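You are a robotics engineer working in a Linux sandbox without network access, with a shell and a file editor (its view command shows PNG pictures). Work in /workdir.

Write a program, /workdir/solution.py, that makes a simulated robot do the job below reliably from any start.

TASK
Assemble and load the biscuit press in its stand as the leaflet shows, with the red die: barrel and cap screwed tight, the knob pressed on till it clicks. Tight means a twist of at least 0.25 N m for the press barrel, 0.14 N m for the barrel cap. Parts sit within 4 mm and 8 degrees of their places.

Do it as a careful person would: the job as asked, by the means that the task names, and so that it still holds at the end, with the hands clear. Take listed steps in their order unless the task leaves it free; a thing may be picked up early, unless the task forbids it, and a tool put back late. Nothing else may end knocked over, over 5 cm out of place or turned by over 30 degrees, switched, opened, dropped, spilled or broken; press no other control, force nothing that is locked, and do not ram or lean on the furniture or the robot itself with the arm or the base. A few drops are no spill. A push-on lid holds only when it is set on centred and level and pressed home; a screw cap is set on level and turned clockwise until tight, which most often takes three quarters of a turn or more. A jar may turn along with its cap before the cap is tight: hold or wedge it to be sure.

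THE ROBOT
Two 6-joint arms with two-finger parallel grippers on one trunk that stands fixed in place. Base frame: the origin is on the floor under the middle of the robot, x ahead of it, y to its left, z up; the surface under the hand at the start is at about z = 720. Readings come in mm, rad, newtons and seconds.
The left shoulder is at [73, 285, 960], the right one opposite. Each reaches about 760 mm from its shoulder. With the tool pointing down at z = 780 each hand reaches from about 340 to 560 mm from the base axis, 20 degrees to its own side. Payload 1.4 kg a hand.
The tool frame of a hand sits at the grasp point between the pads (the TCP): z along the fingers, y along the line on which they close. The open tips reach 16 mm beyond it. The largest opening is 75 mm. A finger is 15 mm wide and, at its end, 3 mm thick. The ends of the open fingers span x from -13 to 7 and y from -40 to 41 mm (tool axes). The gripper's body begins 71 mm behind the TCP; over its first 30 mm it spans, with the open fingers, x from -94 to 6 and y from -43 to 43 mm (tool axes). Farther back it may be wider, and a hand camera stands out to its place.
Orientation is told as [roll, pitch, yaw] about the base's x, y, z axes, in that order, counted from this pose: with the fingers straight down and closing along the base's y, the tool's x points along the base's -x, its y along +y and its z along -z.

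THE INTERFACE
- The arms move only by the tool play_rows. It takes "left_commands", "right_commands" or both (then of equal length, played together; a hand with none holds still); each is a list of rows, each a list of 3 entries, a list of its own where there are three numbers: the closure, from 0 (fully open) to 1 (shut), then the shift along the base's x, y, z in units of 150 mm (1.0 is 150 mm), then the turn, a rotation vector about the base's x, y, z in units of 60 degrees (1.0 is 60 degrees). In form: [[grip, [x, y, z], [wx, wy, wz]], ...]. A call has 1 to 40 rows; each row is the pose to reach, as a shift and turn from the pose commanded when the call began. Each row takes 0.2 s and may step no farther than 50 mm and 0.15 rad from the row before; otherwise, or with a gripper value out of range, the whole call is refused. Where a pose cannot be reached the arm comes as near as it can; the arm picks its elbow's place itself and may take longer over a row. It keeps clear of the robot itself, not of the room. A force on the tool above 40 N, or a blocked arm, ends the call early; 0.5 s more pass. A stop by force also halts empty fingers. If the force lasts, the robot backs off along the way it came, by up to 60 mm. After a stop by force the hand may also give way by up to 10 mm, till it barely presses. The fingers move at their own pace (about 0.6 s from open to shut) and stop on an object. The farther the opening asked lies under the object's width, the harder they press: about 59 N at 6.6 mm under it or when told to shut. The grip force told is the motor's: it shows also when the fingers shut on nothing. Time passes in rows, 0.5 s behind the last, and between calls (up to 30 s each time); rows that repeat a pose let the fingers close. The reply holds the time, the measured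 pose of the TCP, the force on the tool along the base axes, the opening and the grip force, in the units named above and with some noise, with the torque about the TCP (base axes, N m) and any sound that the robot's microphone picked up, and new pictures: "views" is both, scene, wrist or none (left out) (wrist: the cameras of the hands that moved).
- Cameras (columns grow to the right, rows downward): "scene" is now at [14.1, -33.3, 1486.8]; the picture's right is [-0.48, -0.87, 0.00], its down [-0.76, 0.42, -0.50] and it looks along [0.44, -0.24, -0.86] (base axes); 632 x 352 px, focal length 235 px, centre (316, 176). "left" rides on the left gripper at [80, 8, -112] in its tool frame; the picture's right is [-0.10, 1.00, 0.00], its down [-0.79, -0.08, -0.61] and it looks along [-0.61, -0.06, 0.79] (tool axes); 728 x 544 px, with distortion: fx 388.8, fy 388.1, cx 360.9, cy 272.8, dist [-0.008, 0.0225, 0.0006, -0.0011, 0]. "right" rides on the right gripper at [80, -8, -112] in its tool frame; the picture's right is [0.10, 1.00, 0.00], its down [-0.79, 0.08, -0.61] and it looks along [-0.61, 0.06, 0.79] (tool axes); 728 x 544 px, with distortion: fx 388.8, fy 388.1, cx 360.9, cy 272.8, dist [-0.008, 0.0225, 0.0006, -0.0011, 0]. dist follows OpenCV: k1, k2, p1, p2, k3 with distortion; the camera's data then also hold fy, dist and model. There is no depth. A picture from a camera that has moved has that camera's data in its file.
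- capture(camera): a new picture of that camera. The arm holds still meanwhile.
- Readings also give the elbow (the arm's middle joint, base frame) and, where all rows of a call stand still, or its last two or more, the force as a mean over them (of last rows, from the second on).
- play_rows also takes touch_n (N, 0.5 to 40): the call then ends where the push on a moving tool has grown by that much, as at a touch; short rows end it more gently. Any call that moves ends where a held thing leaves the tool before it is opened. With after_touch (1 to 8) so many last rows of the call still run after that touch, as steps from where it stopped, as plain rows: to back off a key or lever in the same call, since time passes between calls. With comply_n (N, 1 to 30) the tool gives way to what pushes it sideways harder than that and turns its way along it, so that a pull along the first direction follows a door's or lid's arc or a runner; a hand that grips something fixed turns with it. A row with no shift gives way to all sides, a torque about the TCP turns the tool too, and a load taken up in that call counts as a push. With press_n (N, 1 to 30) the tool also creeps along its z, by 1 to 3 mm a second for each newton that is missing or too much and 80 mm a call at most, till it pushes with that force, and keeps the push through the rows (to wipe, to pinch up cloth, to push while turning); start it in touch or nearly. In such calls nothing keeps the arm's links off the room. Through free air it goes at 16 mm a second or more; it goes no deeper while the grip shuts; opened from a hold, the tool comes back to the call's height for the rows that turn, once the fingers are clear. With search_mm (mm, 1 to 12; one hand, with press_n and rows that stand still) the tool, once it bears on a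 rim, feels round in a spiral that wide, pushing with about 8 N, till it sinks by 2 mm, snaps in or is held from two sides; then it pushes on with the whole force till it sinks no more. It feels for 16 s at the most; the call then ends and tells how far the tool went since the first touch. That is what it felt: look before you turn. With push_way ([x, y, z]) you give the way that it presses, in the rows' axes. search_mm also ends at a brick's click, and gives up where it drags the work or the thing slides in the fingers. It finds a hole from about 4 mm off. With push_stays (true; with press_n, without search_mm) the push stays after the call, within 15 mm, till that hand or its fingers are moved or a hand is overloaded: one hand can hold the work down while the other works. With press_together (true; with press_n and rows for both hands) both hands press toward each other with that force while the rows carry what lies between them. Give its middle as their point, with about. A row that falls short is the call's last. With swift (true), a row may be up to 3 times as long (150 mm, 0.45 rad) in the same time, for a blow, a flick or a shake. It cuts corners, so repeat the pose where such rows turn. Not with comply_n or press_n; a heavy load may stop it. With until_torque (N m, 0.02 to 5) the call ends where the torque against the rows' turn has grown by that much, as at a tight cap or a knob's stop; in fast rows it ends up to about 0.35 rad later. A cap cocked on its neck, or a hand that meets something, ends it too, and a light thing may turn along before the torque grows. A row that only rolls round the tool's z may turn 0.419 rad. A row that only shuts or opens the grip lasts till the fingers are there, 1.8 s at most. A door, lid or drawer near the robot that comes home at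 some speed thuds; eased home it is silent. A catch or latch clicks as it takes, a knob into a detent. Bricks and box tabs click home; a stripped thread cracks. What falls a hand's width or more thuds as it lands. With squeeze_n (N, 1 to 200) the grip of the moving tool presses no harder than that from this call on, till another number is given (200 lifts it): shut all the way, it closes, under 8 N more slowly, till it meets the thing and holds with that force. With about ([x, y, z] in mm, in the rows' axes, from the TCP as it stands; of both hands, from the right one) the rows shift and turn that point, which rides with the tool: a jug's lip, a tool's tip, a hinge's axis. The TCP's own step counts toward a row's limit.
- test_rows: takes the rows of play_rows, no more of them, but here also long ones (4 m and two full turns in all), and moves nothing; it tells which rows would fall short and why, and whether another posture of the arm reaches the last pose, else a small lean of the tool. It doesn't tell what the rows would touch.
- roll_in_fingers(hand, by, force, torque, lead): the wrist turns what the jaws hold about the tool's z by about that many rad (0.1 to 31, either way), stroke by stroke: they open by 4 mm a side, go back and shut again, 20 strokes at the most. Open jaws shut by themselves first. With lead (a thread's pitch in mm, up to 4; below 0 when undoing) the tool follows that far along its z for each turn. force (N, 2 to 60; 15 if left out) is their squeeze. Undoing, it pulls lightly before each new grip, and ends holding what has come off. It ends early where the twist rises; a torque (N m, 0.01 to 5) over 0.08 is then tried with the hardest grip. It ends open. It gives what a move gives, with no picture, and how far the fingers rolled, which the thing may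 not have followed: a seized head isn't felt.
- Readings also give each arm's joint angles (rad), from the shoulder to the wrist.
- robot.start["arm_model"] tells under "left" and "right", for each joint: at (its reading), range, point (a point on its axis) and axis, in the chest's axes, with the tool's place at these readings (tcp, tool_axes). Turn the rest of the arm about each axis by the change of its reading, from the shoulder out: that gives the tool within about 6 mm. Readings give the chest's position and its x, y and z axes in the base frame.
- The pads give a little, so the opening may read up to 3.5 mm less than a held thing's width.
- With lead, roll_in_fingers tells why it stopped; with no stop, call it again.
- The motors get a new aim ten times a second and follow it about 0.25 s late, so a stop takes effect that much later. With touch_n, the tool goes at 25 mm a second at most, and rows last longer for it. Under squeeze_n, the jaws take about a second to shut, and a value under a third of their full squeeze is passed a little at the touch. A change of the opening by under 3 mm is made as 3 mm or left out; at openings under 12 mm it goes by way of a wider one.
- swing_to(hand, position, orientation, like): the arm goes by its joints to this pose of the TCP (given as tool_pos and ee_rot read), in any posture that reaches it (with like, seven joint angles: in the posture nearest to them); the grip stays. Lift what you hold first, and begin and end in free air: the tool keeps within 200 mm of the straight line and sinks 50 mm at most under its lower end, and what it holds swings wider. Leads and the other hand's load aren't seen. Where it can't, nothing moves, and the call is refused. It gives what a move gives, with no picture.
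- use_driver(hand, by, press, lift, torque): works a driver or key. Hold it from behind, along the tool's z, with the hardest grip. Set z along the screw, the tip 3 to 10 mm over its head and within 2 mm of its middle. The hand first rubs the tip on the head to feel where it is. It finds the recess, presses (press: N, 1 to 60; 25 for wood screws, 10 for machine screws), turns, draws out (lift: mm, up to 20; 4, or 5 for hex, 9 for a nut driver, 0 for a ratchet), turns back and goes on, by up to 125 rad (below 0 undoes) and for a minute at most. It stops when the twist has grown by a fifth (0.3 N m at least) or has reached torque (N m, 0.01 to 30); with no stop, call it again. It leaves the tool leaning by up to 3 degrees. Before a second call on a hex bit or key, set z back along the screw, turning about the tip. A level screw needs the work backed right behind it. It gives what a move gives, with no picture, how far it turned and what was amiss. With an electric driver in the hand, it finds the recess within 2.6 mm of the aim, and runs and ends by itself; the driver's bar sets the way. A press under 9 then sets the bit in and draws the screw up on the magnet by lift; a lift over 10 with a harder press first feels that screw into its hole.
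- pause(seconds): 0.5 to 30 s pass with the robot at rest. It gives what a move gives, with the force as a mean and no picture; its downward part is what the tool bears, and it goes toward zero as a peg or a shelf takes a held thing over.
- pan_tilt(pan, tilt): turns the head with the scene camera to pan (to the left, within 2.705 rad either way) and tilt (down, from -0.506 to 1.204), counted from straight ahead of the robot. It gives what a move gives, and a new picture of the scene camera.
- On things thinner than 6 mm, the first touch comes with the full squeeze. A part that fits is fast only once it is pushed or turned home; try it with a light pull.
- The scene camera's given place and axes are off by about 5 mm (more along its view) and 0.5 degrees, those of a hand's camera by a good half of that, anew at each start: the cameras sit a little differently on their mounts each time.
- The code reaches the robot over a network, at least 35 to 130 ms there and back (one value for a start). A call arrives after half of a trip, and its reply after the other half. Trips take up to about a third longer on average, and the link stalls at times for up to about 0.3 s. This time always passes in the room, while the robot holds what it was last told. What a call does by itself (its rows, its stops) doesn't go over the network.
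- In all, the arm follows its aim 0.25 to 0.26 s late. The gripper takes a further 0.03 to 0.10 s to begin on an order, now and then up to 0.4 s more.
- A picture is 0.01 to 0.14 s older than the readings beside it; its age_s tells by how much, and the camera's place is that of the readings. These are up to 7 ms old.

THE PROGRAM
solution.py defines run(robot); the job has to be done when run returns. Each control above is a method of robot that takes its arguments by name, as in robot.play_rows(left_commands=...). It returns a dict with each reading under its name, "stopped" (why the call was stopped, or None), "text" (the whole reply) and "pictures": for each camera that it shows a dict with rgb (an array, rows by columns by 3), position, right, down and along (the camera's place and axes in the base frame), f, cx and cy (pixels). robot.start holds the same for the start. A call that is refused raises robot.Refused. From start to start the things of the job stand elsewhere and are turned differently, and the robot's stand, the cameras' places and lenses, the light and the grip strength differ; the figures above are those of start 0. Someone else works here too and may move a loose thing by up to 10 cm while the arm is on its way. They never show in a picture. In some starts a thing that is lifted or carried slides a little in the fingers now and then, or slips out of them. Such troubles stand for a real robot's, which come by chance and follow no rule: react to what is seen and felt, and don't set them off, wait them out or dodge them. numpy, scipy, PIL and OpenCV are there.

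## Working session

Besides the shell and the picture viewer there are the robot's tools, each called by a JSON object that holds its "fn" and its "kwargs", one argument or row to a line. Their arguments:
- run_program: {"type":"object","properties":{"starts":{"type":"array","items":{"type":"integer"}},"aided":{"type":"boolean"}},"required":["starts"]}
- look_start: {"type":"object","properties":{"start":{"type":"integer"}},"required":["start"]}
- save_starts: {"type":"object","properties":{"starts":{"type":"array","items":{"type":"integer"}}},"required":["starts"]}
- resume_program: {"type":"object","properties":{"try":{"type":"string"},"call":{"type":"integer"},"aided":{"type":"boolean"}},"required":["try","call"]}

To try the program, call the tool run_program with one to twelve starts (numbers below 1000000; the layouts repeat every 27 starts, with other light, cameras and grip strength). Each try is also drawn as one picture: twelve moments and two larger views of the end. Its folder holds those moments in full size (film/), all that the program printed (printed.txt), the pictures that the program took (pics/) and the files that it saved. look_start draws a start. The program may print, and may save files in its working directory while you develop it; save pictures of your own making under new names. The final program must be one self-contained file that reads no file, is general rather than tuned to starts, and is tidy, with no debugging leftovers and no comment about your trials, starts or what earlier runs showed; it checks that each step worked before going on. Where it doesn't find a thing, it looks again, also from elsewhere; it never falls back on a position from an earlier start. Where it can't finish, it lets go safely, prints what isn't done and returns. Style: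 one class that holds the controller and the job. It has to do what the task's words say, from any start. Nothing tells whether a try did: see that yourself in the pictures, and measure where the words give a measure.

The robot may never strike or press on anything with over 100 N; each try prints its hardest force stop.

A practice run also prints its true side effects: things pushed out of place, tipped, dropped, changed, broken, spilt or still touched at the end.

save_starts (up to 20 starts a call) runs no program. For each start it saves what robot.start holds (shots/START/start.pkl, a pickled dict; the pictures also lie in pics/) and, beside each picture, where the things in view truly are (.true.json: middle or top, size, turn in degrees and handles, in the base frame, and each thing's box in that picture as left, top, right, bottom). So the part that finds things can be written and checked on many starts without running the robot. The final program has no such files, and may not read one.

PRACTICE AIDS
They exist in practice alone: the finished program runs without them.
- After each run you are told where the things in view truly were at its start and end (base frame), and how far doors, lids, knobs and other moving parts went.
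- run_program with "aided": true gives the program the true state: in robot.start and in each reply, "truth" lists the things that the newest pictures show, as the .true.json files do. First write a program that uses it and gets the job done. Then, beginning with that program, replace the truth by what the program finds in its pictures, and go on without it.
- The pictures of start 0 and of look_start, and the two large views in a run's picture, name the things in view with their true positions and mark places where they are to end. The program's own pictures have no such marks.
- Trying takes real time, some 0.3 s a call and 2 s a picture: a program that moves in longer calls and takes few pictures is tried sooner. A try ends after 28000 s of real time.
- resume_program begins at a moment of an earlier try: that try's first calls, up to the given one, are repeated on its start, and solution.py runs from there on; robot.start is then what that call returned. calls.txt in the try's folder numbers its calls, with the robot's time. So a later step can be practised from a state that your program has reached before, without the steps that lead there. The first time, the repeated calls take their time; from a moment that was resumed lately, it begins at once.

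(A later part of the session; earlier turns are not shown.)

```bash
cd /workdir/dev; sed -n 122,183p src/2_models.py | cut -c1-190
```

```text
# The robot's own table and, round the z axis, the foot of an arm.
TRUNK = model(hulls=[prism(rectangle(-200, 165, -445, 445), 760, 866)])
ARM_FOOT = model(tubes=[(0, 62, -100, 52)], circles=[(62, 0)])


def squeezed(shape, axis, width):
    """A soft, round shape that is pressed to this width along an axis of its frame."""
    factor = width / (2 * shape.walls[0][0])
    press = np.eye(3) - (1 - factor) * np.outer(axis, axis)
    return Record(**{**vars(shape), "points": shape.points @ press, "tangents": shape.tangents @ press,
                     "walls": np.array(shape.walls) * (factor, 1, 1),
                     "tubes": np.array(shape.tubes) * (1, factor, 1, 1)})


def finger_model(width):
    """The fingers' edges as their own camera sees them."""
    chains = np.array([[(5.9, 2.6, 16.3), (6.1, 7.4, -11.5), (6.35, 23.2, -50)],
                       [(5, 0, 15.9), (-8.2, 0, 14.8), (-44, 1.6, -28.4)]]) + (0, width / 2, 0)
    return model(lines=[chain[i:i + 2] * (1, side, 1) for chain in chains for i in (0, 1) for side in (1, -1)])


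@cache
def hand_model(width):
    """The solid of a gripper with its wrist and its camera, in the tool frame."""
    wrist, camera = product((-86, -2), (-42, 42), (-208, -101)), product((-2, 101), (-22, 22), (-135, -101))
    return model(hulls=finger_hulls(width) + [list(wrist), list(camera)])


def distance(shape, points):
    """Lower bound of the distance from points (in the shape's frame) to its solid; negative inside."""
    out = np.full(points.shape[:-1], np.inf)
    radius, z = np.hypot(points[..., 0], points[..., 1]), points[..., 2]
    for _, outer, z0, z1 in shape.tubes:
        out = np.minimum(out, np.maximum(radius - outer, np.maximum(z0 - z, z - z1)))
    for planes in shape.planes:
        out = np.minimum(out, (points @ planes[:, :3].T + planes[:, 3]).max(-1))
    return out


def eased(gap, bonus):
    """A gap that counts as wider by up to the bonus, as long as it is a gap."""
    return gap + np.clip(1.5 * gap, 0, bonus)


def hidden(shape, points, eye, skin=0.25):
    """Which of the points the shape hides from the eye; all in the shape's frame."""
    rays, out = eye - points, np.zeros(len(points), bool)
    a = (rays[:, :2] ** 2).sum(1) + 1e-12
    b, c = (points[:, :2] * rays[:, :2]).sum(1), (points[:, :2] ** 2).sum(1)
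    with np.errstate(all="ignore"):
        for inner, outer, z0, z1 in shape.tubes:
            ends = (np.array([[z0 + skin], [z1 - skin]]) - points[:, 2]) / rays[:, 2]
            first, last = np.maximum(ends.min(0), 0), np.minimum(ends.max(0), 1)
            t = np.array([first, last, np.clip(-b / a, first, last)])
            radius = np.sqrt(a * t * t + 2 * b * t + c)
            out |= (first < last) & (radius[2] < outer - skin) & (radius.max(0) > inner + skin * (inner > 0))
        for planes in shape.planes:
            rate = rays @ planes[:, :3].T
            t = -(points @ planes[:, :3].T + planes[:, 3] + skin) / rate
            out |= np.where(rate < 0, t, 0).max(1).clip(0) < np.where(rate >= 0, t, 1).min(1).clip(None, 1)
    return out
```

```bash
cd /workdir/dev; wc -l src/*.py; cat src/1_geometry.py src/4_filter.py
```

```text
   230 src/1_geometry.py
   183 src/2_models.py
   265 src/3_vision.py
   263 src/4_filter.py
   187 src/5_finding.py
   180 src/6_motion.py
   171 src/7_planning.py
   487 src/8_job.py
     3 src/9_run.py
  1969 total
"""Assemble and load the biscuit press: ring, red die, barrel, dough, plunger, cap, knob.

Every picture is matched against edge models of the parts. One Kalman filter holds the poses
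of the parts together with the errors of both arms and of the cameras, so the robot calibrates
itself while it works. Grasps and paths are planned against the filter's world. Lengths are in
mm, angles in rad; a pose is a 4 x 4 matrix, and most helpers also take stacks of poses.
"""
from contextlib import suppress
from functools import cache
from itertools import product
from types import SimpleNamespace as Record

import cv2
import numpy as np
from numpy.linalg import inv, norm, solve
from scipy.spatial import ConvexHull
from scipy.spatial.transform import Rotation

cv2.setNumThreads(1)

DEG = np.pi / 180
X, Y, Z = np.eye(3)
CHANCE = np.random.default_rng(0)


# ---------------------------------------------------------------- poses

def pose(shift=(0, 0, 0), turn=(0, 0, 0)):
    """The pose with this shift and rotation vector."""
    shift, turn = np.broadcast_arrays(np.asarray(shift, float), np.asarray(turn, float))
    out = np.zeros(shift.shape[:-1] + (4, 4))
    matrices = Rotation.from_rotvec(turn.reshape(-1, 3).copy()).as_matrix()
    out[..., :3, :3] = matrices.reshape(shift.shape + (3,))
    out[..., :3, 3] = shift
    out[..., 3, 3] = 1
    return out


def spin(axis, angle):
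    return pose(turn=np.multiply.outer(angle, axis))


def slide(axis, length):
    return pose(np.multiply.outer(length, axis))


def nudge(step):
    """The pose of a six-vector: shift, then rotation vector."""
    return pose(step[..., :3], step[..., 3:])


def twist(frame):
    """The six-vector of a pose; undoes nudge."""
    return np.concatenate([frame[..., :3, 3], Rotation.from_matrix(frame[..., :3, :3]).as_rotvec()], -1)


def carry(frame, points):
    """Points of a frame, expressed in its parent."""
    return points @ frame[..., :3, :3].swapaxes(-1, -2) + frame[..., None, :3, 3]


def adjoint(frame):
    """Matrix that expresses a small motion of a frame in its parent's coordinates."""
    out = np.zeros((6, 6))
    out[:3, :3] = out[3:, 3:] = frame[:3, :3]
    out[:3, 3:] = np.cross(frame[:3, 3], frame[:3, :3].T).T
    return out


def spread(shift, turn):
    """Covariance of a pose from standard deviations in mm and degrees."""
    return np.diag(np.r_[np.ones(3) * shift, np.ones(3) * turn * DEG] ** 2)


def lean(frame):
    """Angle between a frame's z axis and the vertical."""
    return np.arccos(np.clip(frame[..., 2, 2], -1, 1))


def level(frame, height):
    """The upright pose at this height that is nearest to a pose."""
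    return pose((*frame[:2, 3], height), Z * np.arctan2(frame[1, 0], frame[0, 0]))


def pose_gap(first, second):
    """How far poses differ in mm, with a degree counting for about as much as a mm."""
    return norm((first - second)[..., :3, :] * (42, 42, 42, 1), axis=(-2, -1))


def bearing(frame):
    """How far a frame is turned clockwise about the z axis, from -1 rad on."""
    return (np.arctan2(frame[0, 1], frame[0, 0]) + 1) % (2 * np.pi) - 1


def in_steps(start, tools):
    """The poses of a path, with more put in wherever a step would be too long for one row."""
    path = [start]
    for tool in tools:
        move = twist(inv(path[-1]) @ tool)
        count = int(max(norm(move[:3]) / 46, norm(move[3:]) / 0.145)) + 1
        path.extend(path[-1] @ nudge(np.outer(np.arange(1, count + 1) / count, move)))
    return np.array(path[1:])


# ---------------------------------------------------------------- arms

SIDE = {"left": 1, "right": -1}
FINGERS_DOWN = spin(Y, np.pi)
JOINT_OFFSETS = [(0, 0, 0), (20, 0, 0), (0, 0, 264), (245, 0, 60), (0, 0, -74), (0, 0, 0)]
JOINT_AXES = np.array([Z, Y, Y, Y, X, Z])
JOINT_ZEROS = np.array([0, 0, -np.pi / 2, -np.pi / 2, 0, 0])
JOINT_MIN = np.array([-2.0, -1.535, 0.35, -1.535, -1.535, -2.059])
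JOINT_MAX = np.array([2.0, 2.059, 3.054, 1.535, 1.535, 2.059])
JOINT_FLEX = np.array([0, 0.04, 0.02, 0.45, 1.0, 0]) * DEG     # per N m of load
JOINT_GIVE = 1 / np.array([80, 80, 80, 10, 10, 10])             # of the motors, per N m
JOINT_FRICTION = np.array([0.17, 0.42, 0.28, 0.33, 0.22, 0.19]) * DEG     # how far a joint trails its aim
SHOULDER_PLAY = 0.12 * DEG
TOOL = pose((-44, 0, -166.3)) @ FINGERS_DOWN
LINK_MASSES = [(1, (0, 0, 132), 1.5), (2, (122, 0, 30), 1.0), (3, (0, 0, -37), 0.8),
               (5, (0, 0, -41), 0.7), (5, (-124, 0, -55), 0.1)]    # joint, centre, kg


def shoulder(hand):
    return np.array([60, 300.0 * SIDE[hand], 960])


def joint_frames(hand, joints, errors=None):
    """Poses of the six joints after their turns; errors are extra poses ahead of each joint."""
    frame, frames = pose(shoulder(hand)), []
    for j in range(6):
        frame = frame @ pose(JOINT_OFFSETS[j])
        if errors is not None:
            frame = frame @ errors[j]
        frame = frame @ spin(JOINT_AXES[j], joints[..., j] + JOINT_ZEROS[j])
        frames.append(frame)
    return frames


def forward(hand, joints):
    """Tool pose of the ideal arm, as the robot reads and is commanded."""
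    return joint_frames(hand, joints)[-1] @ TOOL


def backward(hand, tool):
    """Joint angles of the ideal arm for a tool pose; out of reach, the elbow leaves its range."""
    flange = tool @ inv(TOOL)
    wrist = flange[..., :3, 3] - shoulder(hand)
    swing = np.arctan2(wrist[..., 1], wrist[..., 0])
    rest = spin(Z, -swing) @ flange
    pitch = np.arctan2(rest[..., 0, 2], rest[..., 2, 2])
    out = np.hypot(wrist[..., 0], wrist[..., 1]) - 20 + 74 * np.sin(pitch)
    up = wrist[..., 2] + 74 * np.cos(pitch)
    upper, fore = 264, np.hypot(245, 60)
    bend = np.arccos(np.clip((out**2 + up**2 - upper**2 - fore**2) / (2 * upper * fore), -1, 1))
    lift = np.arctan2(out, up) - np.arctan2(fore * np.sin(bend), upper + fore * np.cos(bend))
    elbow = bend + np.arctan2(60, 245)
    return np.stack([swing, lift, elbow, pitch + np.pi - lift - elbow,
                     np.arcsin(np.clip(-rest[..., 1, 2], -1, 1)),
                     np.arctan2(rest[..., 1, 0], rest[..., 1, 1])], -1)


def joint_room(joints):
    """Angle left to the nearest joint limit."""
    return np.minimum(joints - JOINT_MIN, JOINT_MAX - joints).min(-1)


def stretch(joints):
    """From 0 to 1 as the elbow straightens; near full reach the readings are far less true."""
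    return np.clip((0.95 - joints[..., 2]) / 0.6, 0, 1)


def jacobian(hand, joints, point):
    """Per joint: how its turn moves a point of the tool (m) and turns the tool."""
    frames = np.array(joint_frames(hand, joints))
    axes = (frames[:, :3, :3] @ JOINT_AXES[:, :, None])[:, :, 0]
    return np.c_[np.cross(axes, point - frames[:, :3, 3]) / 1000, axes]


def sag(hand, joints):
    """How far the arm's own weight bends each joint beyond its reading."""
    frames, torque = joint_frames(hand, joints), np.zeros(np.shape(joints))
    for link, centre, mass in LINK_MASSES:
        centre = frames[link][..., :3, :] @ (*centre, 1)
        for j in range(1, link + 1):
            arm, axis = centre - frames[j][..., :3, 3], frames[j][..., :3, :3] @ JOINT_AXES[j]
            torque[..., j] += 9.81e-3 * mass * (arm[..., 0] * axis[..., 1] - arm[..., 1] * axis[..., 0])
    return torque * JOINT_FLEX


def finger_hulls(width):
    """Corner points of the convex pieces of the gripper, in the tool frame."""
    tip = [(5.5, 0, 16), (5.9, 2.6, 16.3), (-8.2, 0, 15), (-8.2, 2.6, 15)]
    middle = [(6, 0, -11.5), (6.1, 7.4, -11.5), (-31, 0, -11.5), (-31, 4, -11.5)]
    root = [(6.4, 0, -50), (6.4, 23.2, -50), (-64, 0, -50), (-64, 20, -50)]
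    plate = list(product((-94, 9), (-3, 25), (-72, -60)))
    pieces = [(np.array(piece, float) + (0, width / 2, 0)) * (1, side, 1)
              for piece in (tip + middle, middle + root, root + plate) for side in (1, -1)]
    return pieces + [np.array(list(product((-94, 9), (-44, 44), (-101, -60))), float)]


def hand_balls(width):
    """Balls (x, y, z, radius) that fill the gripper, its camera and the wrist."""
    finger = [(3.7, 1.5, 14.5, 1.7), (-1.5, 1.5, 14.2, 1.7), (-6.6, 1.5, 13.5, 1.7)]
    for z, thick, back in ((8, 4, -14), (0, 5.4, -21), (-11, 7.4, -31), (-23, 12, -41),
                           (-36, 17, -52), (-52, 23, -68)):
        finger += [(x, thick / 2, z, thick / 2) for x in np.linspace(6 - thick / 2, back + thick / 2, 4)]
    finger += [(x, y, -68, 7) for x in np.linspace(-88, 3, 6) for y in (2, 18)]
    finger = np.array(finger) + (0, width / 2, 0, 0)
    body = [(x, y, -80, 16) for x in np.linspace(-80, -8, 4) for y in (-29, 0, 29)]
    body += [(-44, 0, -120, 42), (-44, 0, -166, 42), (20, 0, -119, 15), (50, 0, -119, 15)]
    body += [(85, y, -118.5, 17) for y in (-8, 8)]
    return np.vstack([finger, finger * (1, -1, 1, 1), body])


def forearm(frames):
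    """Centres of balls along the forearm, and in the motor that stands out from the wrist."""
    elbow, wrist = frames[2][..., None, :3, 3], frames[3][..., None, :3, 3]
    motor = carry(frames[3], np.array([[68.0, 0, -74]]))
    return np.concatenate([wrist + np.linspace(0, 1, 5)[:, None] * (elbow - wrist), motor], -2)


def other_hand(hand):
    return "left" if hand == "right" else "right"


def between(route, *counts):
    """Postures along the legs of a route, so many on each leg."""
    counts = np.broadcast_to(counts, len(route) - 1)
    return np.vstack([np.linspace(a, b, n, endpoint=False) for a, b, n in zip(route, route[1:], counts)] + [route[-1]])


# ---------------------------------------------------------------- the robot and its job

LINK_DOUBT = [spread(2, 0.35 + 1.1 * axis) for axis in JOINT_AXES]
GOOD_SUPPORT = 0.35       # share of a model's edges that a picture must show to confirm a pose
FOUND_SUPPORT = 0.40      # the same for a thing that is searched for
SURE_SUPPORT = 0.55       # the same where one or two pictures have to do
SIGHT_LINE = np.array([-0.36, 0, 0.93])     # from a hand's camera past its fingertips
FLOOR_BONUS = 10.0        # well-known flat surfaces may be approached this much closer
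PAD = np.array([-1.0, 0, 11])               # the spot of the finger pads that meets a part's axis
TIP = np.array([-1.0, 0, 16])
TIP_CORNERS = np.array([(5.5, 16.0), (-8.2, 15.0)]) - PAD[::2]
TOP_TILTS = np.arange(-60, 76, 7.5) * DEG
SIDE_TILTS = np.array([-135, -112, -90, -75, -60, -45, 45, 60, 75, 90, 112, 135, 180]) * DEG
GRASP_TURNS = np.arange(0, 360, 15) * DEG
BACK_OFF = 60.0
HOVER = 30.0
STROKE_STEP = 5 * DEG
RELAY_COST = 3.0          # for putting a part down on its way and taking it anew
AWKWARD = 14.0            # a plan that costs more is hardly feasible
LEEWAY = np.r_[4, 0, 5, np.array([15, 4, 15]) * DEG]        # how far off a makeshift grasp may be
ATTEMPTS = 30
PITCH = 3.0
ROLL = 48.0               # how far the lying barrel may roll by itself
RAISED = 86.5             # height of the plunger in the barrel while the knob is pressed on
BRACE_PAD = np.array([-1.0, 0, 13])         # the spot of the pads that meets its rod meanwhile
BRACE_REACH = 740.0                         # from the shoulder
BRACE_TILTS = np.array([85, 81]) * DEG
RUN_UP = 8.0                                # before the fingertips meet what they push
LONGEST_PUSH = 170.0
PECKS = np.vstack([np.zeros((3, 3)), rings((1.0, 0), count=6)[[0, 3, 1, 4, 2, 5]], rings((2.0, 0), count=6)])
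SHAKE = np.array([0.4, 0.7, -0.6, 0.6, 0.6, 0.6]) * DEG
SHAKE_FADE = np.array([1, -0.85, 0.7, -0.6, 0.5, -0.4, 0.3, -0.2, 0])

# The leaflet's steps. Heights are those of the part's foot over the foot of its base: where it
# could meet a rim (entries), where it is let go (release), where it then lies (rest) and where it
# ends (seat). On the part, the fingertips reach down to tip, and from the side they take it at one
# of its middles. Gripped with its squeeze (N), it is as wide as its width.
JOB = {
    "ring": Record(base="stand", entries=[28], release=15, rest=16, seat=16,
                   tip=13.5, middles=[12], squeeze=60, width=57),
    "die": Record(base="ring", entries=[24.3], release=20.5, rest=5, seat=5,
                  tip=3.5, middles=[4.5], squeeze=20, width=46.5),
    "barrel": Record(base="ring", entries=[24.3], release=18, rest=20.5, seat=12.5,
                     tip=48, middles=[60, 30, 88], squeeze=60, width=52),
    "dough": Record(base="barrel", entries=[100], release=46, rest=0, seat=0,
                    tip=60, middles=[35], squeeze=3, width=36),
    "plunger": Record(base="barrel", entries=[100], release=70, rest=70, seat=70,
                      tip=46, middles=[40], squeeze=40, width=9),
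    "cap": Record(base="barrel", entries=[120, 100], release=93, rest=95.5, seat=88,
                  tip=4, middles=[9.5], squeeze=40, width=57),
    "knob": Record(base="plunger", entries=[66.3], release=55, rest=54, seat=54,
                   tip=13, middles=[20], squeeze=60, width=34.5),
}
TIGHT = {"barrel": 0.25, "cap": 0.14}       # N m
TWIST_MARGIN = 0.22                         # N m, for the joints' friction in the readings
DROPPED = ("die", "dough")                  # the same either way up, and let go above their places


def grasps(name):
    """Tool poses in a part's frame. Rows: from above at each tilt, then from the side and below;
    columns: turns about the part's axis."""
    part = JOB[name]
    drops = (np.c_[np.sin(TOP_TILTS), np.cos(TOP_TILTS)] @ TIP_CORNERS.T).max(1)
    tilts, heights = np.vstack([np.c_[TOP_TILTS, part.tip + drops], grid(SIDE_TILTS, part.middles)]).T
    tilted = slide(Z, heights) @ spin(Y, -tilts) @ FINGERS_DOWN @ pose(-PAD)
    return spin(Z, GRASP_TURNS) @ tilted[:, None]


def cheapest(hand, frame, holds, costs, spots):
    """The plan that takes a part at this pose with the cheapest of these grasps."""
    grasp = holds.reshape(-1, 4, 4)[costs.argmin()].copy()
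    return Record(hand=hand, frame=frame, grasp=grasp, cost=costs.min(), spots=spots)


def parking(hand):
    return pose((275, 370 * SIDE[hand], 1005), Z * 0.3 * SIDE[hand]) @ FINGERS_DOWN


def open_width(name):
    return min(75, JOB[name].width + 25)


def precarious(name, frame):
    """Whether a short roll would take a part off the board from this pose in the board's frame."""
    ends = carry(frame, MODELS[name].centre[None]) + np.outer((-ROLL, ROLL), np.cross(frame[:3, 2], Z))
    return (abs(ends[:, :2]) > BOARD_HALF).any()


def grip_doubt(frame, shift, turn):
    """Covariance of a part at this pose in the tool: it can slide and turn between the pads."""
    local = adjoint(inv(frame) @ pose(PAD))
    own = spread(0.01, (0.01, 0.01, 0.5 * turn))
    return local @ spread((shift, 0.4, shift), (0.6, turn, 0.6)) @ local.T + own


class BiscuitPress:
    """Sees, plans and moves, and with that does the job."""

    def __init__(self, robot):
        self.robot = robot
        self.reply = robot.start
        self.joints = {hand: backward(hand, self.reading(hand)) for hand in SIDE}
        self.play = dict.fromkeys(SIDE, 0.0)
        self.droop = {hand: np.zeros(6) for hand in SIDE}
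        self.command = {hand: self.reading(hand) for hand in SIDE}
        self.opening = {hand: robot.start[hand + "_gripper_width"] for hand in SIDE}
        self.adrift = set()         # hands whose commanded pose is known only roughly
        self.lost = set()           # things that are not where they were last seen
        self.slack = 0.0            # how much closer than usual the hands may come to other things
        self.clicked = False        # whether the knob has been heard to click
        self.bracing = None         # the hand that holds the plunger's rod from the side
        self.sounds = []
        self.tried = []             # tool poses at which parts have been gone for or a hand was stopped
        self.setbacks = 0           # stops since a part was last taken
        self.origin = None          # where that part lay
        self.blocked = []           # places at which a part could not be put down
        self.home = None            # where the stand and the board were before they were pushed
        self.misses = dict.fromkeys(MODELS, 0)      # pictures in a row that lacked a loose thing
        links = [*range(6), "tool", "jitter", "camera"]
        names = [*product(SIDE, links), "scene", *MODELS]
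        self.slots = {name: slice(6 * i, 6 * i + 6) for i, name in enumerate(names)}
        self.cov = np.zeros((6 * len(names), 6 * len(names)))
        self.frames, self.parents = {}, {}
        for hand in SIDE:
            for j in range(6):
                self.believe((hand, j), pose(), LINK_DOUBT[j])
            self.believe((hand, "tool"), pose(), spread(0.7, 0.2))
            self.believe((hand, "jitter"), pose(), spread(0.2, 0.04))
            mount = inv(self.reading(hand)) @ camera_pose(robot.start["pictures"][hand])
            self.believe((hand, "camera"), mount, spread((2, 2, 4), 0.2), hand)

    # ------------------------------------------------------------ the filter

    def believe(self, name, frame, cov, parent=None):
        """Start a frame afresh at this pose in its parent."""
        slot = self.slots[name]
        self.frames[name], self.parents[name] = frame, parent
        self.lost.discard(name)
        self.misses[name] = 0
        self.cov[slot, :] = self.cov[:, slot] = 0
        self.cov[slot, slot] = cov

    def loosen(self, name, cov):
        self.cov[self.slots[name], self.slots[name]] += cov

    def attach(self, name, parent, cov):
        """Let a thing ride with another parent from where it is now."""
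        self.believe(name, inv(self.world(parent)) @ self.world(name), cov, parent)

    def things(self):
        """The things whose places are known."""
        known = self.frames.keys() - self.lost
        return [name for name in MODELS if name in known and self.parents[name] in (None, *SIDE, *known)]

    def held(self, hand):
        return next((name for name in self.things() if self.parents[name] == hand), None)

    def true_arm(self, hand, joints):
        """Bent joint angles, joint frames and tool pose of the real arm at these readings."""
        bent = joints + sag(hand, joints)
        bent[..., 0] += self.play[hand]
        frames = joint_frames(hand, bent, [self.frames[hand, j] for j in range(6)])
        return bent, frames, frames[-1] @ TOOL @ self.frames[hand, "tool"] @ self.frames[hand, "jitter"]

    def aim(self, hand, tool):
        """The joint readings at which the real tool has this pose."""
        joints = backward(hand, tool)
        for _ in range(3):
            joints = backward(hand, tool @ inv(self.true_arm(hand, joints)[2]) @ forward(hand, joints))
        return joints

    def chain(self, name):
        """The world pose of a frame or hand, and the filter's frames it hangs on with theirs."""
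        if name in SIDE:
            bent, frames, tool = self.true_arm(name, self.joints[name])
            links = [((name, j), frames[j] @ spin(JOINT_AXES[j], -bent[j] - JOINT_ZEROS[j])) for j in range(6)]
            return tool, links + [((name, "tool"), tool), ((name, "jitter"), tool)]
        base, links = self.chain(self.parents[name]) if self.parents[name] else (pose(), [])
        frame = base @ self.frames[name]
        return frame, links + [(name, frame)]

    def world(self, name):
        return self.chain(name)[0]

    def relative(self, camera, name):
        """A thing's pose in a camera's frame, and how it changes with the filter's state."""
        (eye, eye_links), (frame, links) = self.chain(camera), self.chain(name)
        slope = np.zeros((6, len(self.cov)))
        for sign, group in ((1, links), (-1, eye_links)):
            for link, link_frame in group:
                slope[:, self.slots[link]] += sign * adjoint(inv(frame) @ link_frame)
        return inv(eye) @ frame, slope

    def measure(self, view, name, shape=None):
        """Fit a thing in the newest picture; a convincing fit corrects all that it depends on."""
        shape = shape or MODELS[name]
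        if name == "dough" and self.parents[name] in SIDE:
            shape = squeezed(shape, self.frames[name][1, :3], self.reply[self.parents[name] + "_gripper_width"] + 0.5)
        guess, slope = self.relative(view.camera, name)
        cov = slope @ self.cov @ slope.T + spread(0.12, 0.12 / shape.size / DEG)
        result = fit(view, shape, guess, cov, self.occluders(view.camera, name))
        if result is None:
            return None
        result.good = result.support > GOOD_SUPPORT and result.surprise < 40
        if result.good:
            gain = self.cov @ solve(cov, slope).T
            for _ in range(2):
                step = gain @ twist(inv(self.relative(view.camera, name)[0]) @ result.frame)
                for link, frame in self.frames.items():
                    self.frames[link] = frame @ nudge(step[self.slots[link]])
            self.cov -= gain @ (cov - result.cov) @ gain.T
            self.cov = (self.cov + self.cov.T) / 2
        view.seen[name] = result
        return result

    def occluders(self, camera, name):
        """The other things and the other hand, with their poses in the frame of a hand's camera."""
        solids = [(MODELS[other], self.world(other)) for other in self.things() if other not in (name, "board")]
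        other, back = other_hand(camera[0]), inv(self.world(camera))
        solids.append((hand_model(round(self.reply[other + "_gripper_width"])), self.world(other)))
        return [(shape, back @ frame) for shape, frame in solids if name not in SIDE]

    def study(self, hand, picture, fingers=False):
        """Take a hand camera's picture into the filter."""
        view = make_view(picture)
        view.camera = (hand, "camera")
        width = self.reply[hand + "_gripper_width"]
        swing = adjoint(inv(self.world(hand)) @ pose(shoulder(hand)))[:, 5] * 0.6 * SHOULDER_PLAY
        jitter = spread(0.4, 0.15) if self.held(hand) else spread(0.2, 0.04)
        jitter += spread(10, 1.2) * stretch(self.joints[hand]) ** 4
        self.believe((hand, "jitter"), pose(), jitter + np.outer(swing, swing))
        if fingers:
            self.measure(view, hand, finger_model(width))
        mount = self.frames[hand, "camera"]
        for piece in finger_hulls(width):
            cover(view, view.free, carry(inv(mount), piece))
        view.ahead, view.flow = mount[0] - (0, 0, 0, 10), None
        for name in sorted(self.things(), key=lambda name: (name != "stand", name != "board")):
            if self.parents[name] not in SIDE or self.parents[name] == hand:
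                result = self.measure(view, name)
                if result and self.parents[name] == "board" and (result.good or result.support < 0.2):
                    self.misses[name] = 0 if result.good else self.misses[name] + 1
        board, slope = self.relative(view.camera, "board")
        view.eye, view.doubt = inv(board), slope @ self.cov @ slope.T
        return view

    def reading(self, hand):
        turn = Rotation.from_euler("xyz", self.reply[hand + "_ee_rot"]).as_rotvec()
        return pose(self.reply[hand + "_tool_pos"], turn) @ FINGERS_DOWN

    def note(self, reply):
        """Take in the robot's reply."""
        self.reply = reply
        if reply.get("heard"):
            self.sounds.append(reply["heard"])
        for hand in SIDE:
            joints = backward(hand, self.reading(hand))
            slack = self.play[hand] - 0.42 * (joints[0] - self.joints[hand][0])
            self.play[hand] = np.clip(slack, -SHOULDER_PLAY, SHOULDER_PLAY)
            self.joints[hand] = joints
        return reply
```

```bash
cd /workdir/dev; cat src/6_motion.py src/7_planning.py
```

```text
    # ------------------------------------------------------------ moving

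    def clearance(self, hand, joints, width, beside, ignore=()):
        """For each posture: the least gap between the hand, its load and its forearm, and anything else.

        beside gives the posture and the opening of the other hand.
        """
        _, frames, tools = self.true_arm(hand, joints)
        _, far_frames, far_tool = self.true_arm(other_hand(hand), beside[0])
        balls, load = hand_balls(width), self.held(hand)
        if load and load not in ignore:
            skin = carry(self.frames[load], MODELS[load].skin)
            balls = np.vstack([balls, np.c_[skin, np.zeros(len(skin))]])
        points = np.concatenate([carry(tools, balls[:, :3]), forearm(frames)], 1)
        radii = np.r_[balls[:, 3], np.full(points.shape[1] - len(balls), 40)]
        gaps = eased((points[..., 2] - radii).min(1) - TABLE_TOP, FLOOR_BONUS)
        apart = norm(points[:, radii > 10, None] - forearm(far_frames), axis=-1).min(2) - radii[radii > 10]
        gaps = np.minimum(gaps, apart.min(1) - 60)
        solids = [(MODELS[name], self.world(name), FLOOR_BONUS if name == "board" else self.slack)
                  for name in self.things() if name not in ignore and self.parents[name] not in SIDE]
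        solids.append((hand_model(round(beside[1])), far_tool, 0))
        if "board" in self.frames:
            room = self.home.board if self.home else self.world("board")
            solids.append((SURROUNDINGS, room, FLOOR_BONUS + self.slack))
        for shape, frame, bonus in solids:
            near = norm(tools[:, :3, 3] - frame[:3, 3], axis=1) < shape.size + 330
            local = carry(inv(frame), points[near])
            gaps[near] = np.minimum(gaps[near], eased((distance(shape, local) - radii).min(1), bonus))
        near = points[..., 0].min(1) < 250
        read = carry(forward(hand, joints[near]), balls[:, :3])
        own = np.minimum(distance(TRUNK, read), distance(ARM_FOOT, read - shoulder(hand)))
        gaps[near] = np.minimum(gaps[near], (own - balls[:, 3]).min(1))
        return gaps

    def strain(self, hand, tools, width, wanted, ignore=(), beside=None):
        """Cost of tool poses: it grows near joint limits and obstacles, and is infinite beyond them.

        Poses near those that have been tried cost more. A loaded hand has less choice and may go closer.
        """
        beside = beside or (backward(other_hand(hand), parking(other_hand(hand))), 75)
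        flat = tools.reshape(-1, 4, 4)
        cost = np.full(len(flat), np.inf)
        near = np.flatnonzero(joint_room(backward(hand, flat)) > -0.15)
        if len(near):
            joints, strict = self.aim(hand, flat[near]), 0.3 if self.held(hand) else 1.0
            room, gaps = joint_room(joints), self.clearance(hand, joints, width, beside, ignore)
            soft = ramp(room, 0.25, 0.03) + 2 * ramp(gaps, wanted, wanted / 4) + 14 * stretch(joints)
            soft += 3 * (room < 0.03) + 3 * (gaps < wanted / 4)
            soft += sum(1.5 * ramp(pose_gap(flat[near], tool), 45, 10) for tool in self.tried)
            cost[near] = np.where((room > strict * 0.03) & (gaps > strict * wanted / 4), soft, np.inf)
        return cost.reshape(tools.shape[:-2])

    def rows(self, hand, tools):
        """Commanded poses in the form that the robot takes."""
        start, closure = self.command[hand], float(np.clip(1 - self.opening[hand] / 75, 0, 1))
        shifts, turns = (tools - start)[:, :3, 3] / 150, twist(tools @ inv(start))[:, 3:] / (60 * DEG)
        return {hand + "_commands": [[closure, shift, turn] for shift, turn in zip(shifts.tolist(), turns.tolist())]}

    def send(self, hand, tools, **options):
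        """Play commanded poses. Falling short, or a stop that is no twist, raises InterruptedError."""
        tools = in_steps(self.command[hand], tools)
        for first in range(0, len(tools), 40):
            chunk = tools[first:first + 40]
            reply = self.note(self.robot.play_rows(**self.rows(hand, chunk), **options))
            self.command[hand] = chunk[-1]
            trouble = reply["stopped"] or next((key for key in reply if "out of reach" in key), None)
            if trouble:
                self.command[hand] = self.reading(hand)
                self.adrift.add(hand)
                if "until_torque" not in options or "torque" not in trouble:
                    self.tried.append(self.world(hand))
                    self.setbacks += 1
                    raise InterruptedError(trouble)
                break
        return reply

    def follow(self, hand, route, pace=1.0):
        """Move through postures, easing in and out."""
        dense = between(route, 30)
        steps = twist(inv(forward(hand, dense[:-1])) @ forward(hand, dense[1:]))
        lengths = np.maximum(norm(steps[:, :3], axis=1) / 42, norm(steps[:, 3:], axis=1) / 0.135) / pace
        clock = np.r_[0, np.cumsum(lengths)]
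        phase = np.linspace(0, 1, int(1.5 * clock[-1]) + 3)[1:]
        times = clock[-1] * phase**2 * (3 - 2 * phase)
        self.send(hand, forward(hand, np.stack([np.interp(times, clock, column) for column in dense.T], -1)))

    def raised(self, hand, joints, lift):
        """A posture that holds the tool higher, leaning it outward as far as the reach requires."""
        tool = forward(hand, joints)
        sideways = np.cross(spin(Z, joints[0])[:3, 0], Z)
        tools = pose(tool[:3, 3] + lift * Z) @ spin(sideways, np.arange(0, 41, 5) * DEG) @ pose(-tool[:3, 3]) @ tool
        options = backward(hand, tools)
        fine = joint_room(options) > min(0.02, joint_room(joints) - 0.001)
        return options[fine.argmax()] if fine.any() else joints

    def lift(self, hand, height):
        """Raise the tool straight up."""
        if height > 0:
            start = backward(hand, self.command[hand])
            self.follow(hand, np.array([start, self.raised(hand, start, height)]), 0.4)

    def travel(self, hand, goal):
        """Go to a tool pose by the lowest route that stays clear of everything."""
        self.frames[hand, "jitter"] = pose()
        start, end = backward(hand, self.command[hand]), self.aim(hand, goal)
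        rise = forward(hand, end)[2, 3] - self.command[hand][2, 3]
        width = max(self.reply[hand + "_gripper_width"], self.opening[hand])
        beside = self.joints[other_hand(hand)], self.reply[other_hand(hand) + "_gripper_width"]
        routes = []
        for lift, even in product((0, 15, 35, 60, 100, 150, 210), (0, 1)):
            route = np.array([start, self.raised(hand, start, lift + even * max(rise, 0)),
                              self.raised(hand, end, lift + even * max(-rise, 0)), end])
            path = between(route, 6, 30, 6)
            gaps, spots = self.clearance(hand, path, width, beside), forward(hand, path)[:, :3, 3]
            allowed = [gaps[i] - 2 + 0.15 * norm(spots - spots[i], axis=1) for i in (0, -1)]
            routes.append(((np.minimum(np.minimum(*allowed), 25) - gaps).max(), route))
            if routes[-1][0] <= 0:
                break
        self.follow(hand, min(routes, key=lambda pair: pair[0])[1], 0.7 if self.held(hand) else 1.0)
        if hand in self.adrift:
            self.pin(hand)

    def pin(self, hand):
        """In free air, give the hand's pose outright, so that the commanded pose is known exactly."""
        tool = self.command[hand]
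        angles = Rotation.from_matrix((tool @ FINGERS_DOWN)[:3, :3]).as_euler("xyz")
        try:
            self.note(self.robot.swing_to(hand=hand, position=tool[:3, 3].tolist(), orientation=angles.tolist(),
                                          like=self.reply[hand + "_joint angles"]))
            self.adrift.discard(hand)
        except self.robot.Refused:
            pass

    def steer(self, hand, tools, **options):
        """Move the real tool from the first of these poses through the rest, leading each joint by its friction."""
        joints = self.aim(hand, tools)
        lead = JOINT_FRICTION * np.clip(np.diff(joints, axis=0) / (0.12 * DEG), -1, 1)
        return self.send(hand, forward(hand, joints[1:] + lead + self.droop[hand]), **options)

    def glide(self, hand, goal, step=8.0, **options):
        """Move the tool straight to a pose."""
        start = self.world(hand)
        move = twist(inv(start) @ goal)
        count = int(max(norm(move[:3]) / step, norm(move[3:]) / 0.08)) + 1
        self.steer(hand, start @ nudge(np.outer(np.arange(count + 1) / count, move)), **options)

    def settle(self, hand, goal, point, tolerance, tries=4):
        """Bring a point of the tool to rest where the goal pose has it, shaking off the joints' friction."""
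        joints = self.aim(hand, goal)
        for _ in range(tries):
            self.send(hand, forward(hand, joints + self.droop[hand] + np.outer(SHAKE_FADE, SHAKE)))
            self.play[hand] *= 0.5
            self.droop[hand] = np.clip(self.droop[hand] + 0.6 * (joints - self.joints[hand]), -1.3 * DEG, 1.3 * DEG)
            miss = (carry(self.world(hand), point[None]) - carry(goal, point[None]))[0]
            if norm(miss * (1, 1, 0.4)) < tolerance:
                return

    def bear(self, hand, goal=None, force=0.0, torque=0.0):
        """Press down (N) and twist clockwise (N m) at the pads, at a pose or wherever they are.

        The soft joints do so when their aim lies beyond them. False if the robot would not take that aim.
        """
        joints = self.joints[hand] if goal is None else self.aim(hand, goal)
        torques = jacobian(hand, joints, carry(forward(hand, joints), PAD[None])[0]) @ np.r_[-force * Z, -torque * Z]
        give = JOINT_GIVE if goal is None else JOINT_GIVE + JOINT_FLEX
        route = [backward(hand, self.command[hand]), joints + self.droop[hand] + torques * give]
        tools = forward(hand, between(route, 4)[[1, 2, 3, 4, 4, 4]])
        feasible = force < 5 or "short" not in self.robot.test_rows(**self.rows(hand, tools))["text"]
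        if feasible:
            self.send(hand, tools)
        return feasible

    def grip(self, hand, opening, **options):
        self.opening[hand] = opening
        self.send(hand, self.command[hand][None], **options)

    def park(self, hand):
        if norm((self.world(hand) - parking(hand))[:3, 3]) > 40:
            self.travel(hand, parking(hand))

    # ------------------------------------------------------------ planning

    def seat(self, name, height):
        """An upright pose on the axis of a part's base, once that is in the stand, at this height over its foot."""
        frame, base = self.world("stand"), JOB[name].base
        foot = self.world(base) if self.due(name) else self.seat(base, JOB[base].seat)
        frame[:3, 3] = carry(foot, height * Z[None])[0]
        return frame

    def collar(self):
        """An upright pose where the plunger's rod leaves the cap."""
        return self.seat("knob", self.height("cap") + 2 * MODELS["cap"].centre[2] - self.height("plunger"))

    def due(self, name):
        """Whether the base of a part is in the stand."""
        return "stand" in (JOB[name].base, self.parents.get(JOB[name].base))

    def pick_costs(self, hand, name, frame, holds, ignore=()):
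        """Cost of each of these grasps of a part at this pose, and of its approach."""
        tools, opening = frame @ holds, open_width(name)
        steep = lean(tools @ FINGERS_DOWN) < 80 * DEG
        cost = np.full(steep.shape, np.inf)
        cost[steep] = self.strain(hand, tools[steep], opening, 16, ignore)
        fine = np.isfinite(cost)
        cost[fine] += 0.5 * self.strain(hand, tools[fine] @ slide(Z, -BACK_OFF), opening, 16, ignore)
        overhang = norm((carry(tools, PAD[None]) - carry(frame, MODELS[name].centre[None]))[..., 0, :2], axis=-1)
        return cost + 1.5 * lean(tools @ FINGERS_DOWN) + 3 * abs(tools[..., 2, 1]) + overhang / JOB[name].squeeze

    def seat_costs(self, hand, name, holds, brace=None):
        """Cost of fitting a part with these tool poses in its frame, while the other hand is parked or braces."""
        part, cost, beside, width = JOB[name], 0.0, None, open_width(name)
        if brace:
            cost, width = brace.cost, part.width + 2
            beside = self.aim(other_hand(hand), self.collar() @ brace.hold), JOB["plunger"].width
        for height in (part.release + 8, part.entries[0] + HOVER):
            cost = cost + self.strain(hand, self.seat(name, height) @ holds, width, 16, [name], beside) / 2
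        heading = np.arctan2(*(self.seat(name, 0)[:3, 3] - shoulder(hand))[1::-1])
        return cost + 0.3 * ((self.seat(name, 0) @ holds)[..., :3, 0] @ spin(Z, heading)[:3, 0] + 1)

    def top_costs(self, hand, name):
        """Cost of each grasp from above of a part that is in the press."""
        costs = [self.seat_costs(hand, name, grasps(name)[:len(TOP_TILTS)], brace) for brace in self.braces(hand, name)]
        return np.min(costs, 0) + 1.5 * abs(TOP_TILTS - 0.15)[:, None]

    def finish_costs(self, hand, name):
        """For each grasp: the least cost of fitting the part when it is held so."""
        cost = np.full(grasps(name).shape[:2], np.inf)
        cost[:len(TOP_TILTS)] = self.top_costs(hand, name)
        if name == "ring":
            return np.minimum(cost, np.roll(cost, len(GRASP_TURNS) // 2, 1))
        return np.broadcast_to(cost.min(1, keepdims=True), cost.shape)

    def free_spots(self, name):
        """Places of the board, in its frame, where a part can be put down between the others."""
        spots = grid(np.arange(-300, 301, 30.0), np.arange(-90, 91, 30.0), [10])
        points = carry(self.world("board"), spots)
        gaps = np.min([distance(MODELS[other], carry(inv(self.world(other)), points))
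                       for other in self.things() if other not in (name, "board")]
                      + [norm(points - place, axis=1) - 50 for place in self.blocked], 0)
        order = np.argsort(norm(points[:, :2] - (370, 0.5 * self.world("stand")[1, 3]), axis=1) - 2 * gaps.clip(0, 80))
        spots, chosen = spots[order][gaps[order] > MODELS[name].size * 0.6 + 22] * (1, 1, 0), []
        while len(spots) and len(chosen) < 14:
            chosen.append(spots[0])
            spots = spots[norm(spots - spots[0], axis=1) > 50]
        return chosen

    def rest_poses(self, name):
        """World poses at which a part can be put down: upright, then on its side if it is not upright now."""
        shape, spots = MODELS[name], self.free_spots(name)
        yaws = (0, 60, 120) if name == "ring" else (0,)
        poses = [pose(spot, Z * yaw * DEG) for spot, yaw in product(spots, yaws)]
        for spot, yaw in product(spots[:5], range(0, 360, 45)) if self.world(name)[2, 2] < 0.5 else ():
            turn = spin(Z, yaw * DEG) @ spin(Y, -shape.side * DEG) @ pose(-shape.centre)
            poses.append(pose(spot - carry(turn, shape.skin)[:, 2].min() * Z) @ turn)
        return [self.world("board") @ frame for frame in poses if not precarious(name, frame)]

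    def routes(self, name, finish):
        """Ways to go on with a part in hand, as (places to put it down, costs per hand and grasp)."""
        ways = [([], finish)]
        if self.due(name):
            yield ways[0]
        for spot in self.rest_poses(name):
            there = {hand: self.pick_costs(hand, name, spot, grasps(name), [name]) for hand in SIDE}
            upright = spot[2, 2] > 0.9
            onward = min((there[hand] + costs[hand]).min() for hand in SIDE for _, costs in ways[:1 if upright else None])
            if upright and name != "ring":
                there = {hand: cost.min(1, keepdims=True) for hand, cost in there.items()}
            way = [spot], {hand: cost + onward + RELAY_COST * (1 if upright else 1.6) for hand, cost in there.items()}
            ways += [way] * int(upright)
            yield way

    def usual_plans(self, name, frames):
        """Plans with the usual grasps of a part at one of these poses, until no better one can follow."""
        finish = {hand: self.finish_costs(hand, name) for hand in SIDE}
        picks = [(hand, frame, self.pick_costs(hand, name, frame, grasps(name))) for hand in SIDE for frame in frames]
        floor = min(cost.min() for *_, cost in picks) + min(cost.min() for cost in finish.values()) + RELAY_COST
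        for spots, onward in self.routes(name, finish):
            plans = [cheapest(hand, frame, grasps(name), cost + onward[hand], spots) for hand, frame, cost in picks]
            yield from plans
            if min(plan.cost for plan in plans) <= floor:
                return

    def makeshift_plans(self, name, frames):
        """Plans that fetch a part nearer with a grasp that is a little off the usual ones."""
        usual, spots = grasps(name).reshape(-1, 4, 4), self.rest_poses(name)
        for hand, frame, _ in product(SIDE, frames, range(30)):
            offsets = CHANCE.uniform(-1, 1, (5000, 6))
            holds = CHANCE.choice(usual, len(offsets)) @ pose(PAD) @ nudge(offsets * LEEWAY) @ pose(-PAD)
            cost = self.pick_costs(hand, name, frame, holds) + (offsets**2).sum(1) + 2 * RELAY_COST
            yield cheapest(hand, frame, holds, cost, spots)

    def plan(self, name):
        """Choose the hand and the grasp, and where to put the part down if no grasp serves at once."""
        frames = [self.world(name)] + [self.world(name) @ pose(2 * MODELS[name].centre, np.pi * X)] * (name in DROPPED)
        if name != "ring":
            frames = [frame @ spin(Z, np.arctan2(frame[2, 1], frame[2, 0])) for frame in frames]
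        for self.slack in (0.0, 4.0):
            best = min(self.usual_plans(name, frames), key=lambda plan: plan.cost, default=Record(cost=np.inf))
            if np.isfinite(best.cost):
                break
        if best.cost > AWKWARD:
            best = min(best, *self.makeshift_plans(name, frames), key=lambda plan: plan.cost)
        if not np.isfinite(best.cost):
            raise RuntimeError(f"the {name} is out of reach")
        return best

    def plan_stroke(self, name):
        """The hand, and its poses in the frame of a screwed part, for the best clockwise stroke."""
        holds = spin(Z, -STROKE_STEP * np.arange(72)) @ grasps(name)[:len(TOP_TILTS), :1]
        options = []
        for hand in SIDE:
            cost = sum(self.strain(hand, self.seat(name, height) @ holds, open_width(name), 16, [name]) / 2
                       for height in (JOB[name].seat, JOB[name].rest + 10))
            gain = 4.5 - cost - 2.5 * abs(TOP_TILTS - 0.15)[:, None]
            totals = np.cumsum([np.roll(gain, -i, 1) for i in range(40)], 0)
            count, row, first = np.unravel_index(totals.argmax(), totals.shape)
            options.append((totals.max(), hand, np.roll(holds[row], -first, 0)[:count + 1]))
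        _, hand, stroke = max(options, key=lambda option: option[0])
        if len(stroke) < 4:
            raise RuntimeError(f"there is no room to turn the {name}")
        return hand, stroke

    def plan_push(self, way):
        """The hand, and its pose with the shut fingertips just before the stand's base, that pushes it this way."""
        stand = self.world("stand")
        spot = stand[:3, 3] + 6 * Z - (1 / (abs(way @ stand[:3, :2]) / STAND_HALF).max() + RUN_UP) * way
        headings, tilts, rolls = grid(GRASP_TURNS, np.array([20, 30, 45]) * DEG, GRASP_TURNS).T
        tools = pose(spot) @ spin(Z, headings) @ spin(Y, -tilts) @ spin(Z, rolls) @ FINGERS_DOWN @ pose(-TIP)
        tools = tools[tools[:, :3, 2] @ way > 0.3]
        stages = (slide(Z, BACK_OFF), []), (pose(), ["stand"]), (slide(way, LONGEST_PUSH), ["stand", *JOB])
        costs = {hand: sum(self.strain(hand, shift @ tools, 0, 16, ignore) for shift, ignore in stages) for hand in SIDE}
        hand = min(costs, key=lambda hand: costs[hand].min())
        if not np.isfinite(costs[hand].min()):
            raise RuntimeError("the stand cannot be moved")
        return hand, tools[costs[hand].argmin()]

    def braces(self, hand, name):
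        """For the loose knob: the other hand's best ways to pinch the rod from the side while lying on the cap."""
        if name != "knob" or self.clicked:
            return [None]
        tilted, other = spin(Y, -BRACE_TILTS) @ FINGERS_DOWN @ pose(-BRACE_PAD), other_hand(hand)
        drops = -carry(tilted, np.insert(TIP_CORNERS + PAD[::2], 1, 0, 1))[..., 2].min(1)
        holds = (spin(Z, GRASP_TURNS) @ (slide(Z, drops) @ tilted)[:, None]).reshape(-1, 4, 4)
        tools = self.collar() @ holds
        cost = sum(self.strain(other, tools @ slide(Z, -back), open_width("plunger"), 16, JOB) for back in (0, BACK_OFF))
        cost += 0.4 * abs(backward(other, tools)[:, 4]) + 8 * (lean(holds) - np.pi / 2)
        # A hand that presses hard is aimed well below the knob and back toward its own shoulder.
        outward = (self.collar()[:3, 3] - shoulder(hand))[:2]
        cost += 3 * ramp(tools[:, :2, 2] @ outward / norm(outward), 0.2, 0.8)
        return [Record(cost=cost[i], hold=holds[i]) for i in np.argsort(cost)[:8]]
```

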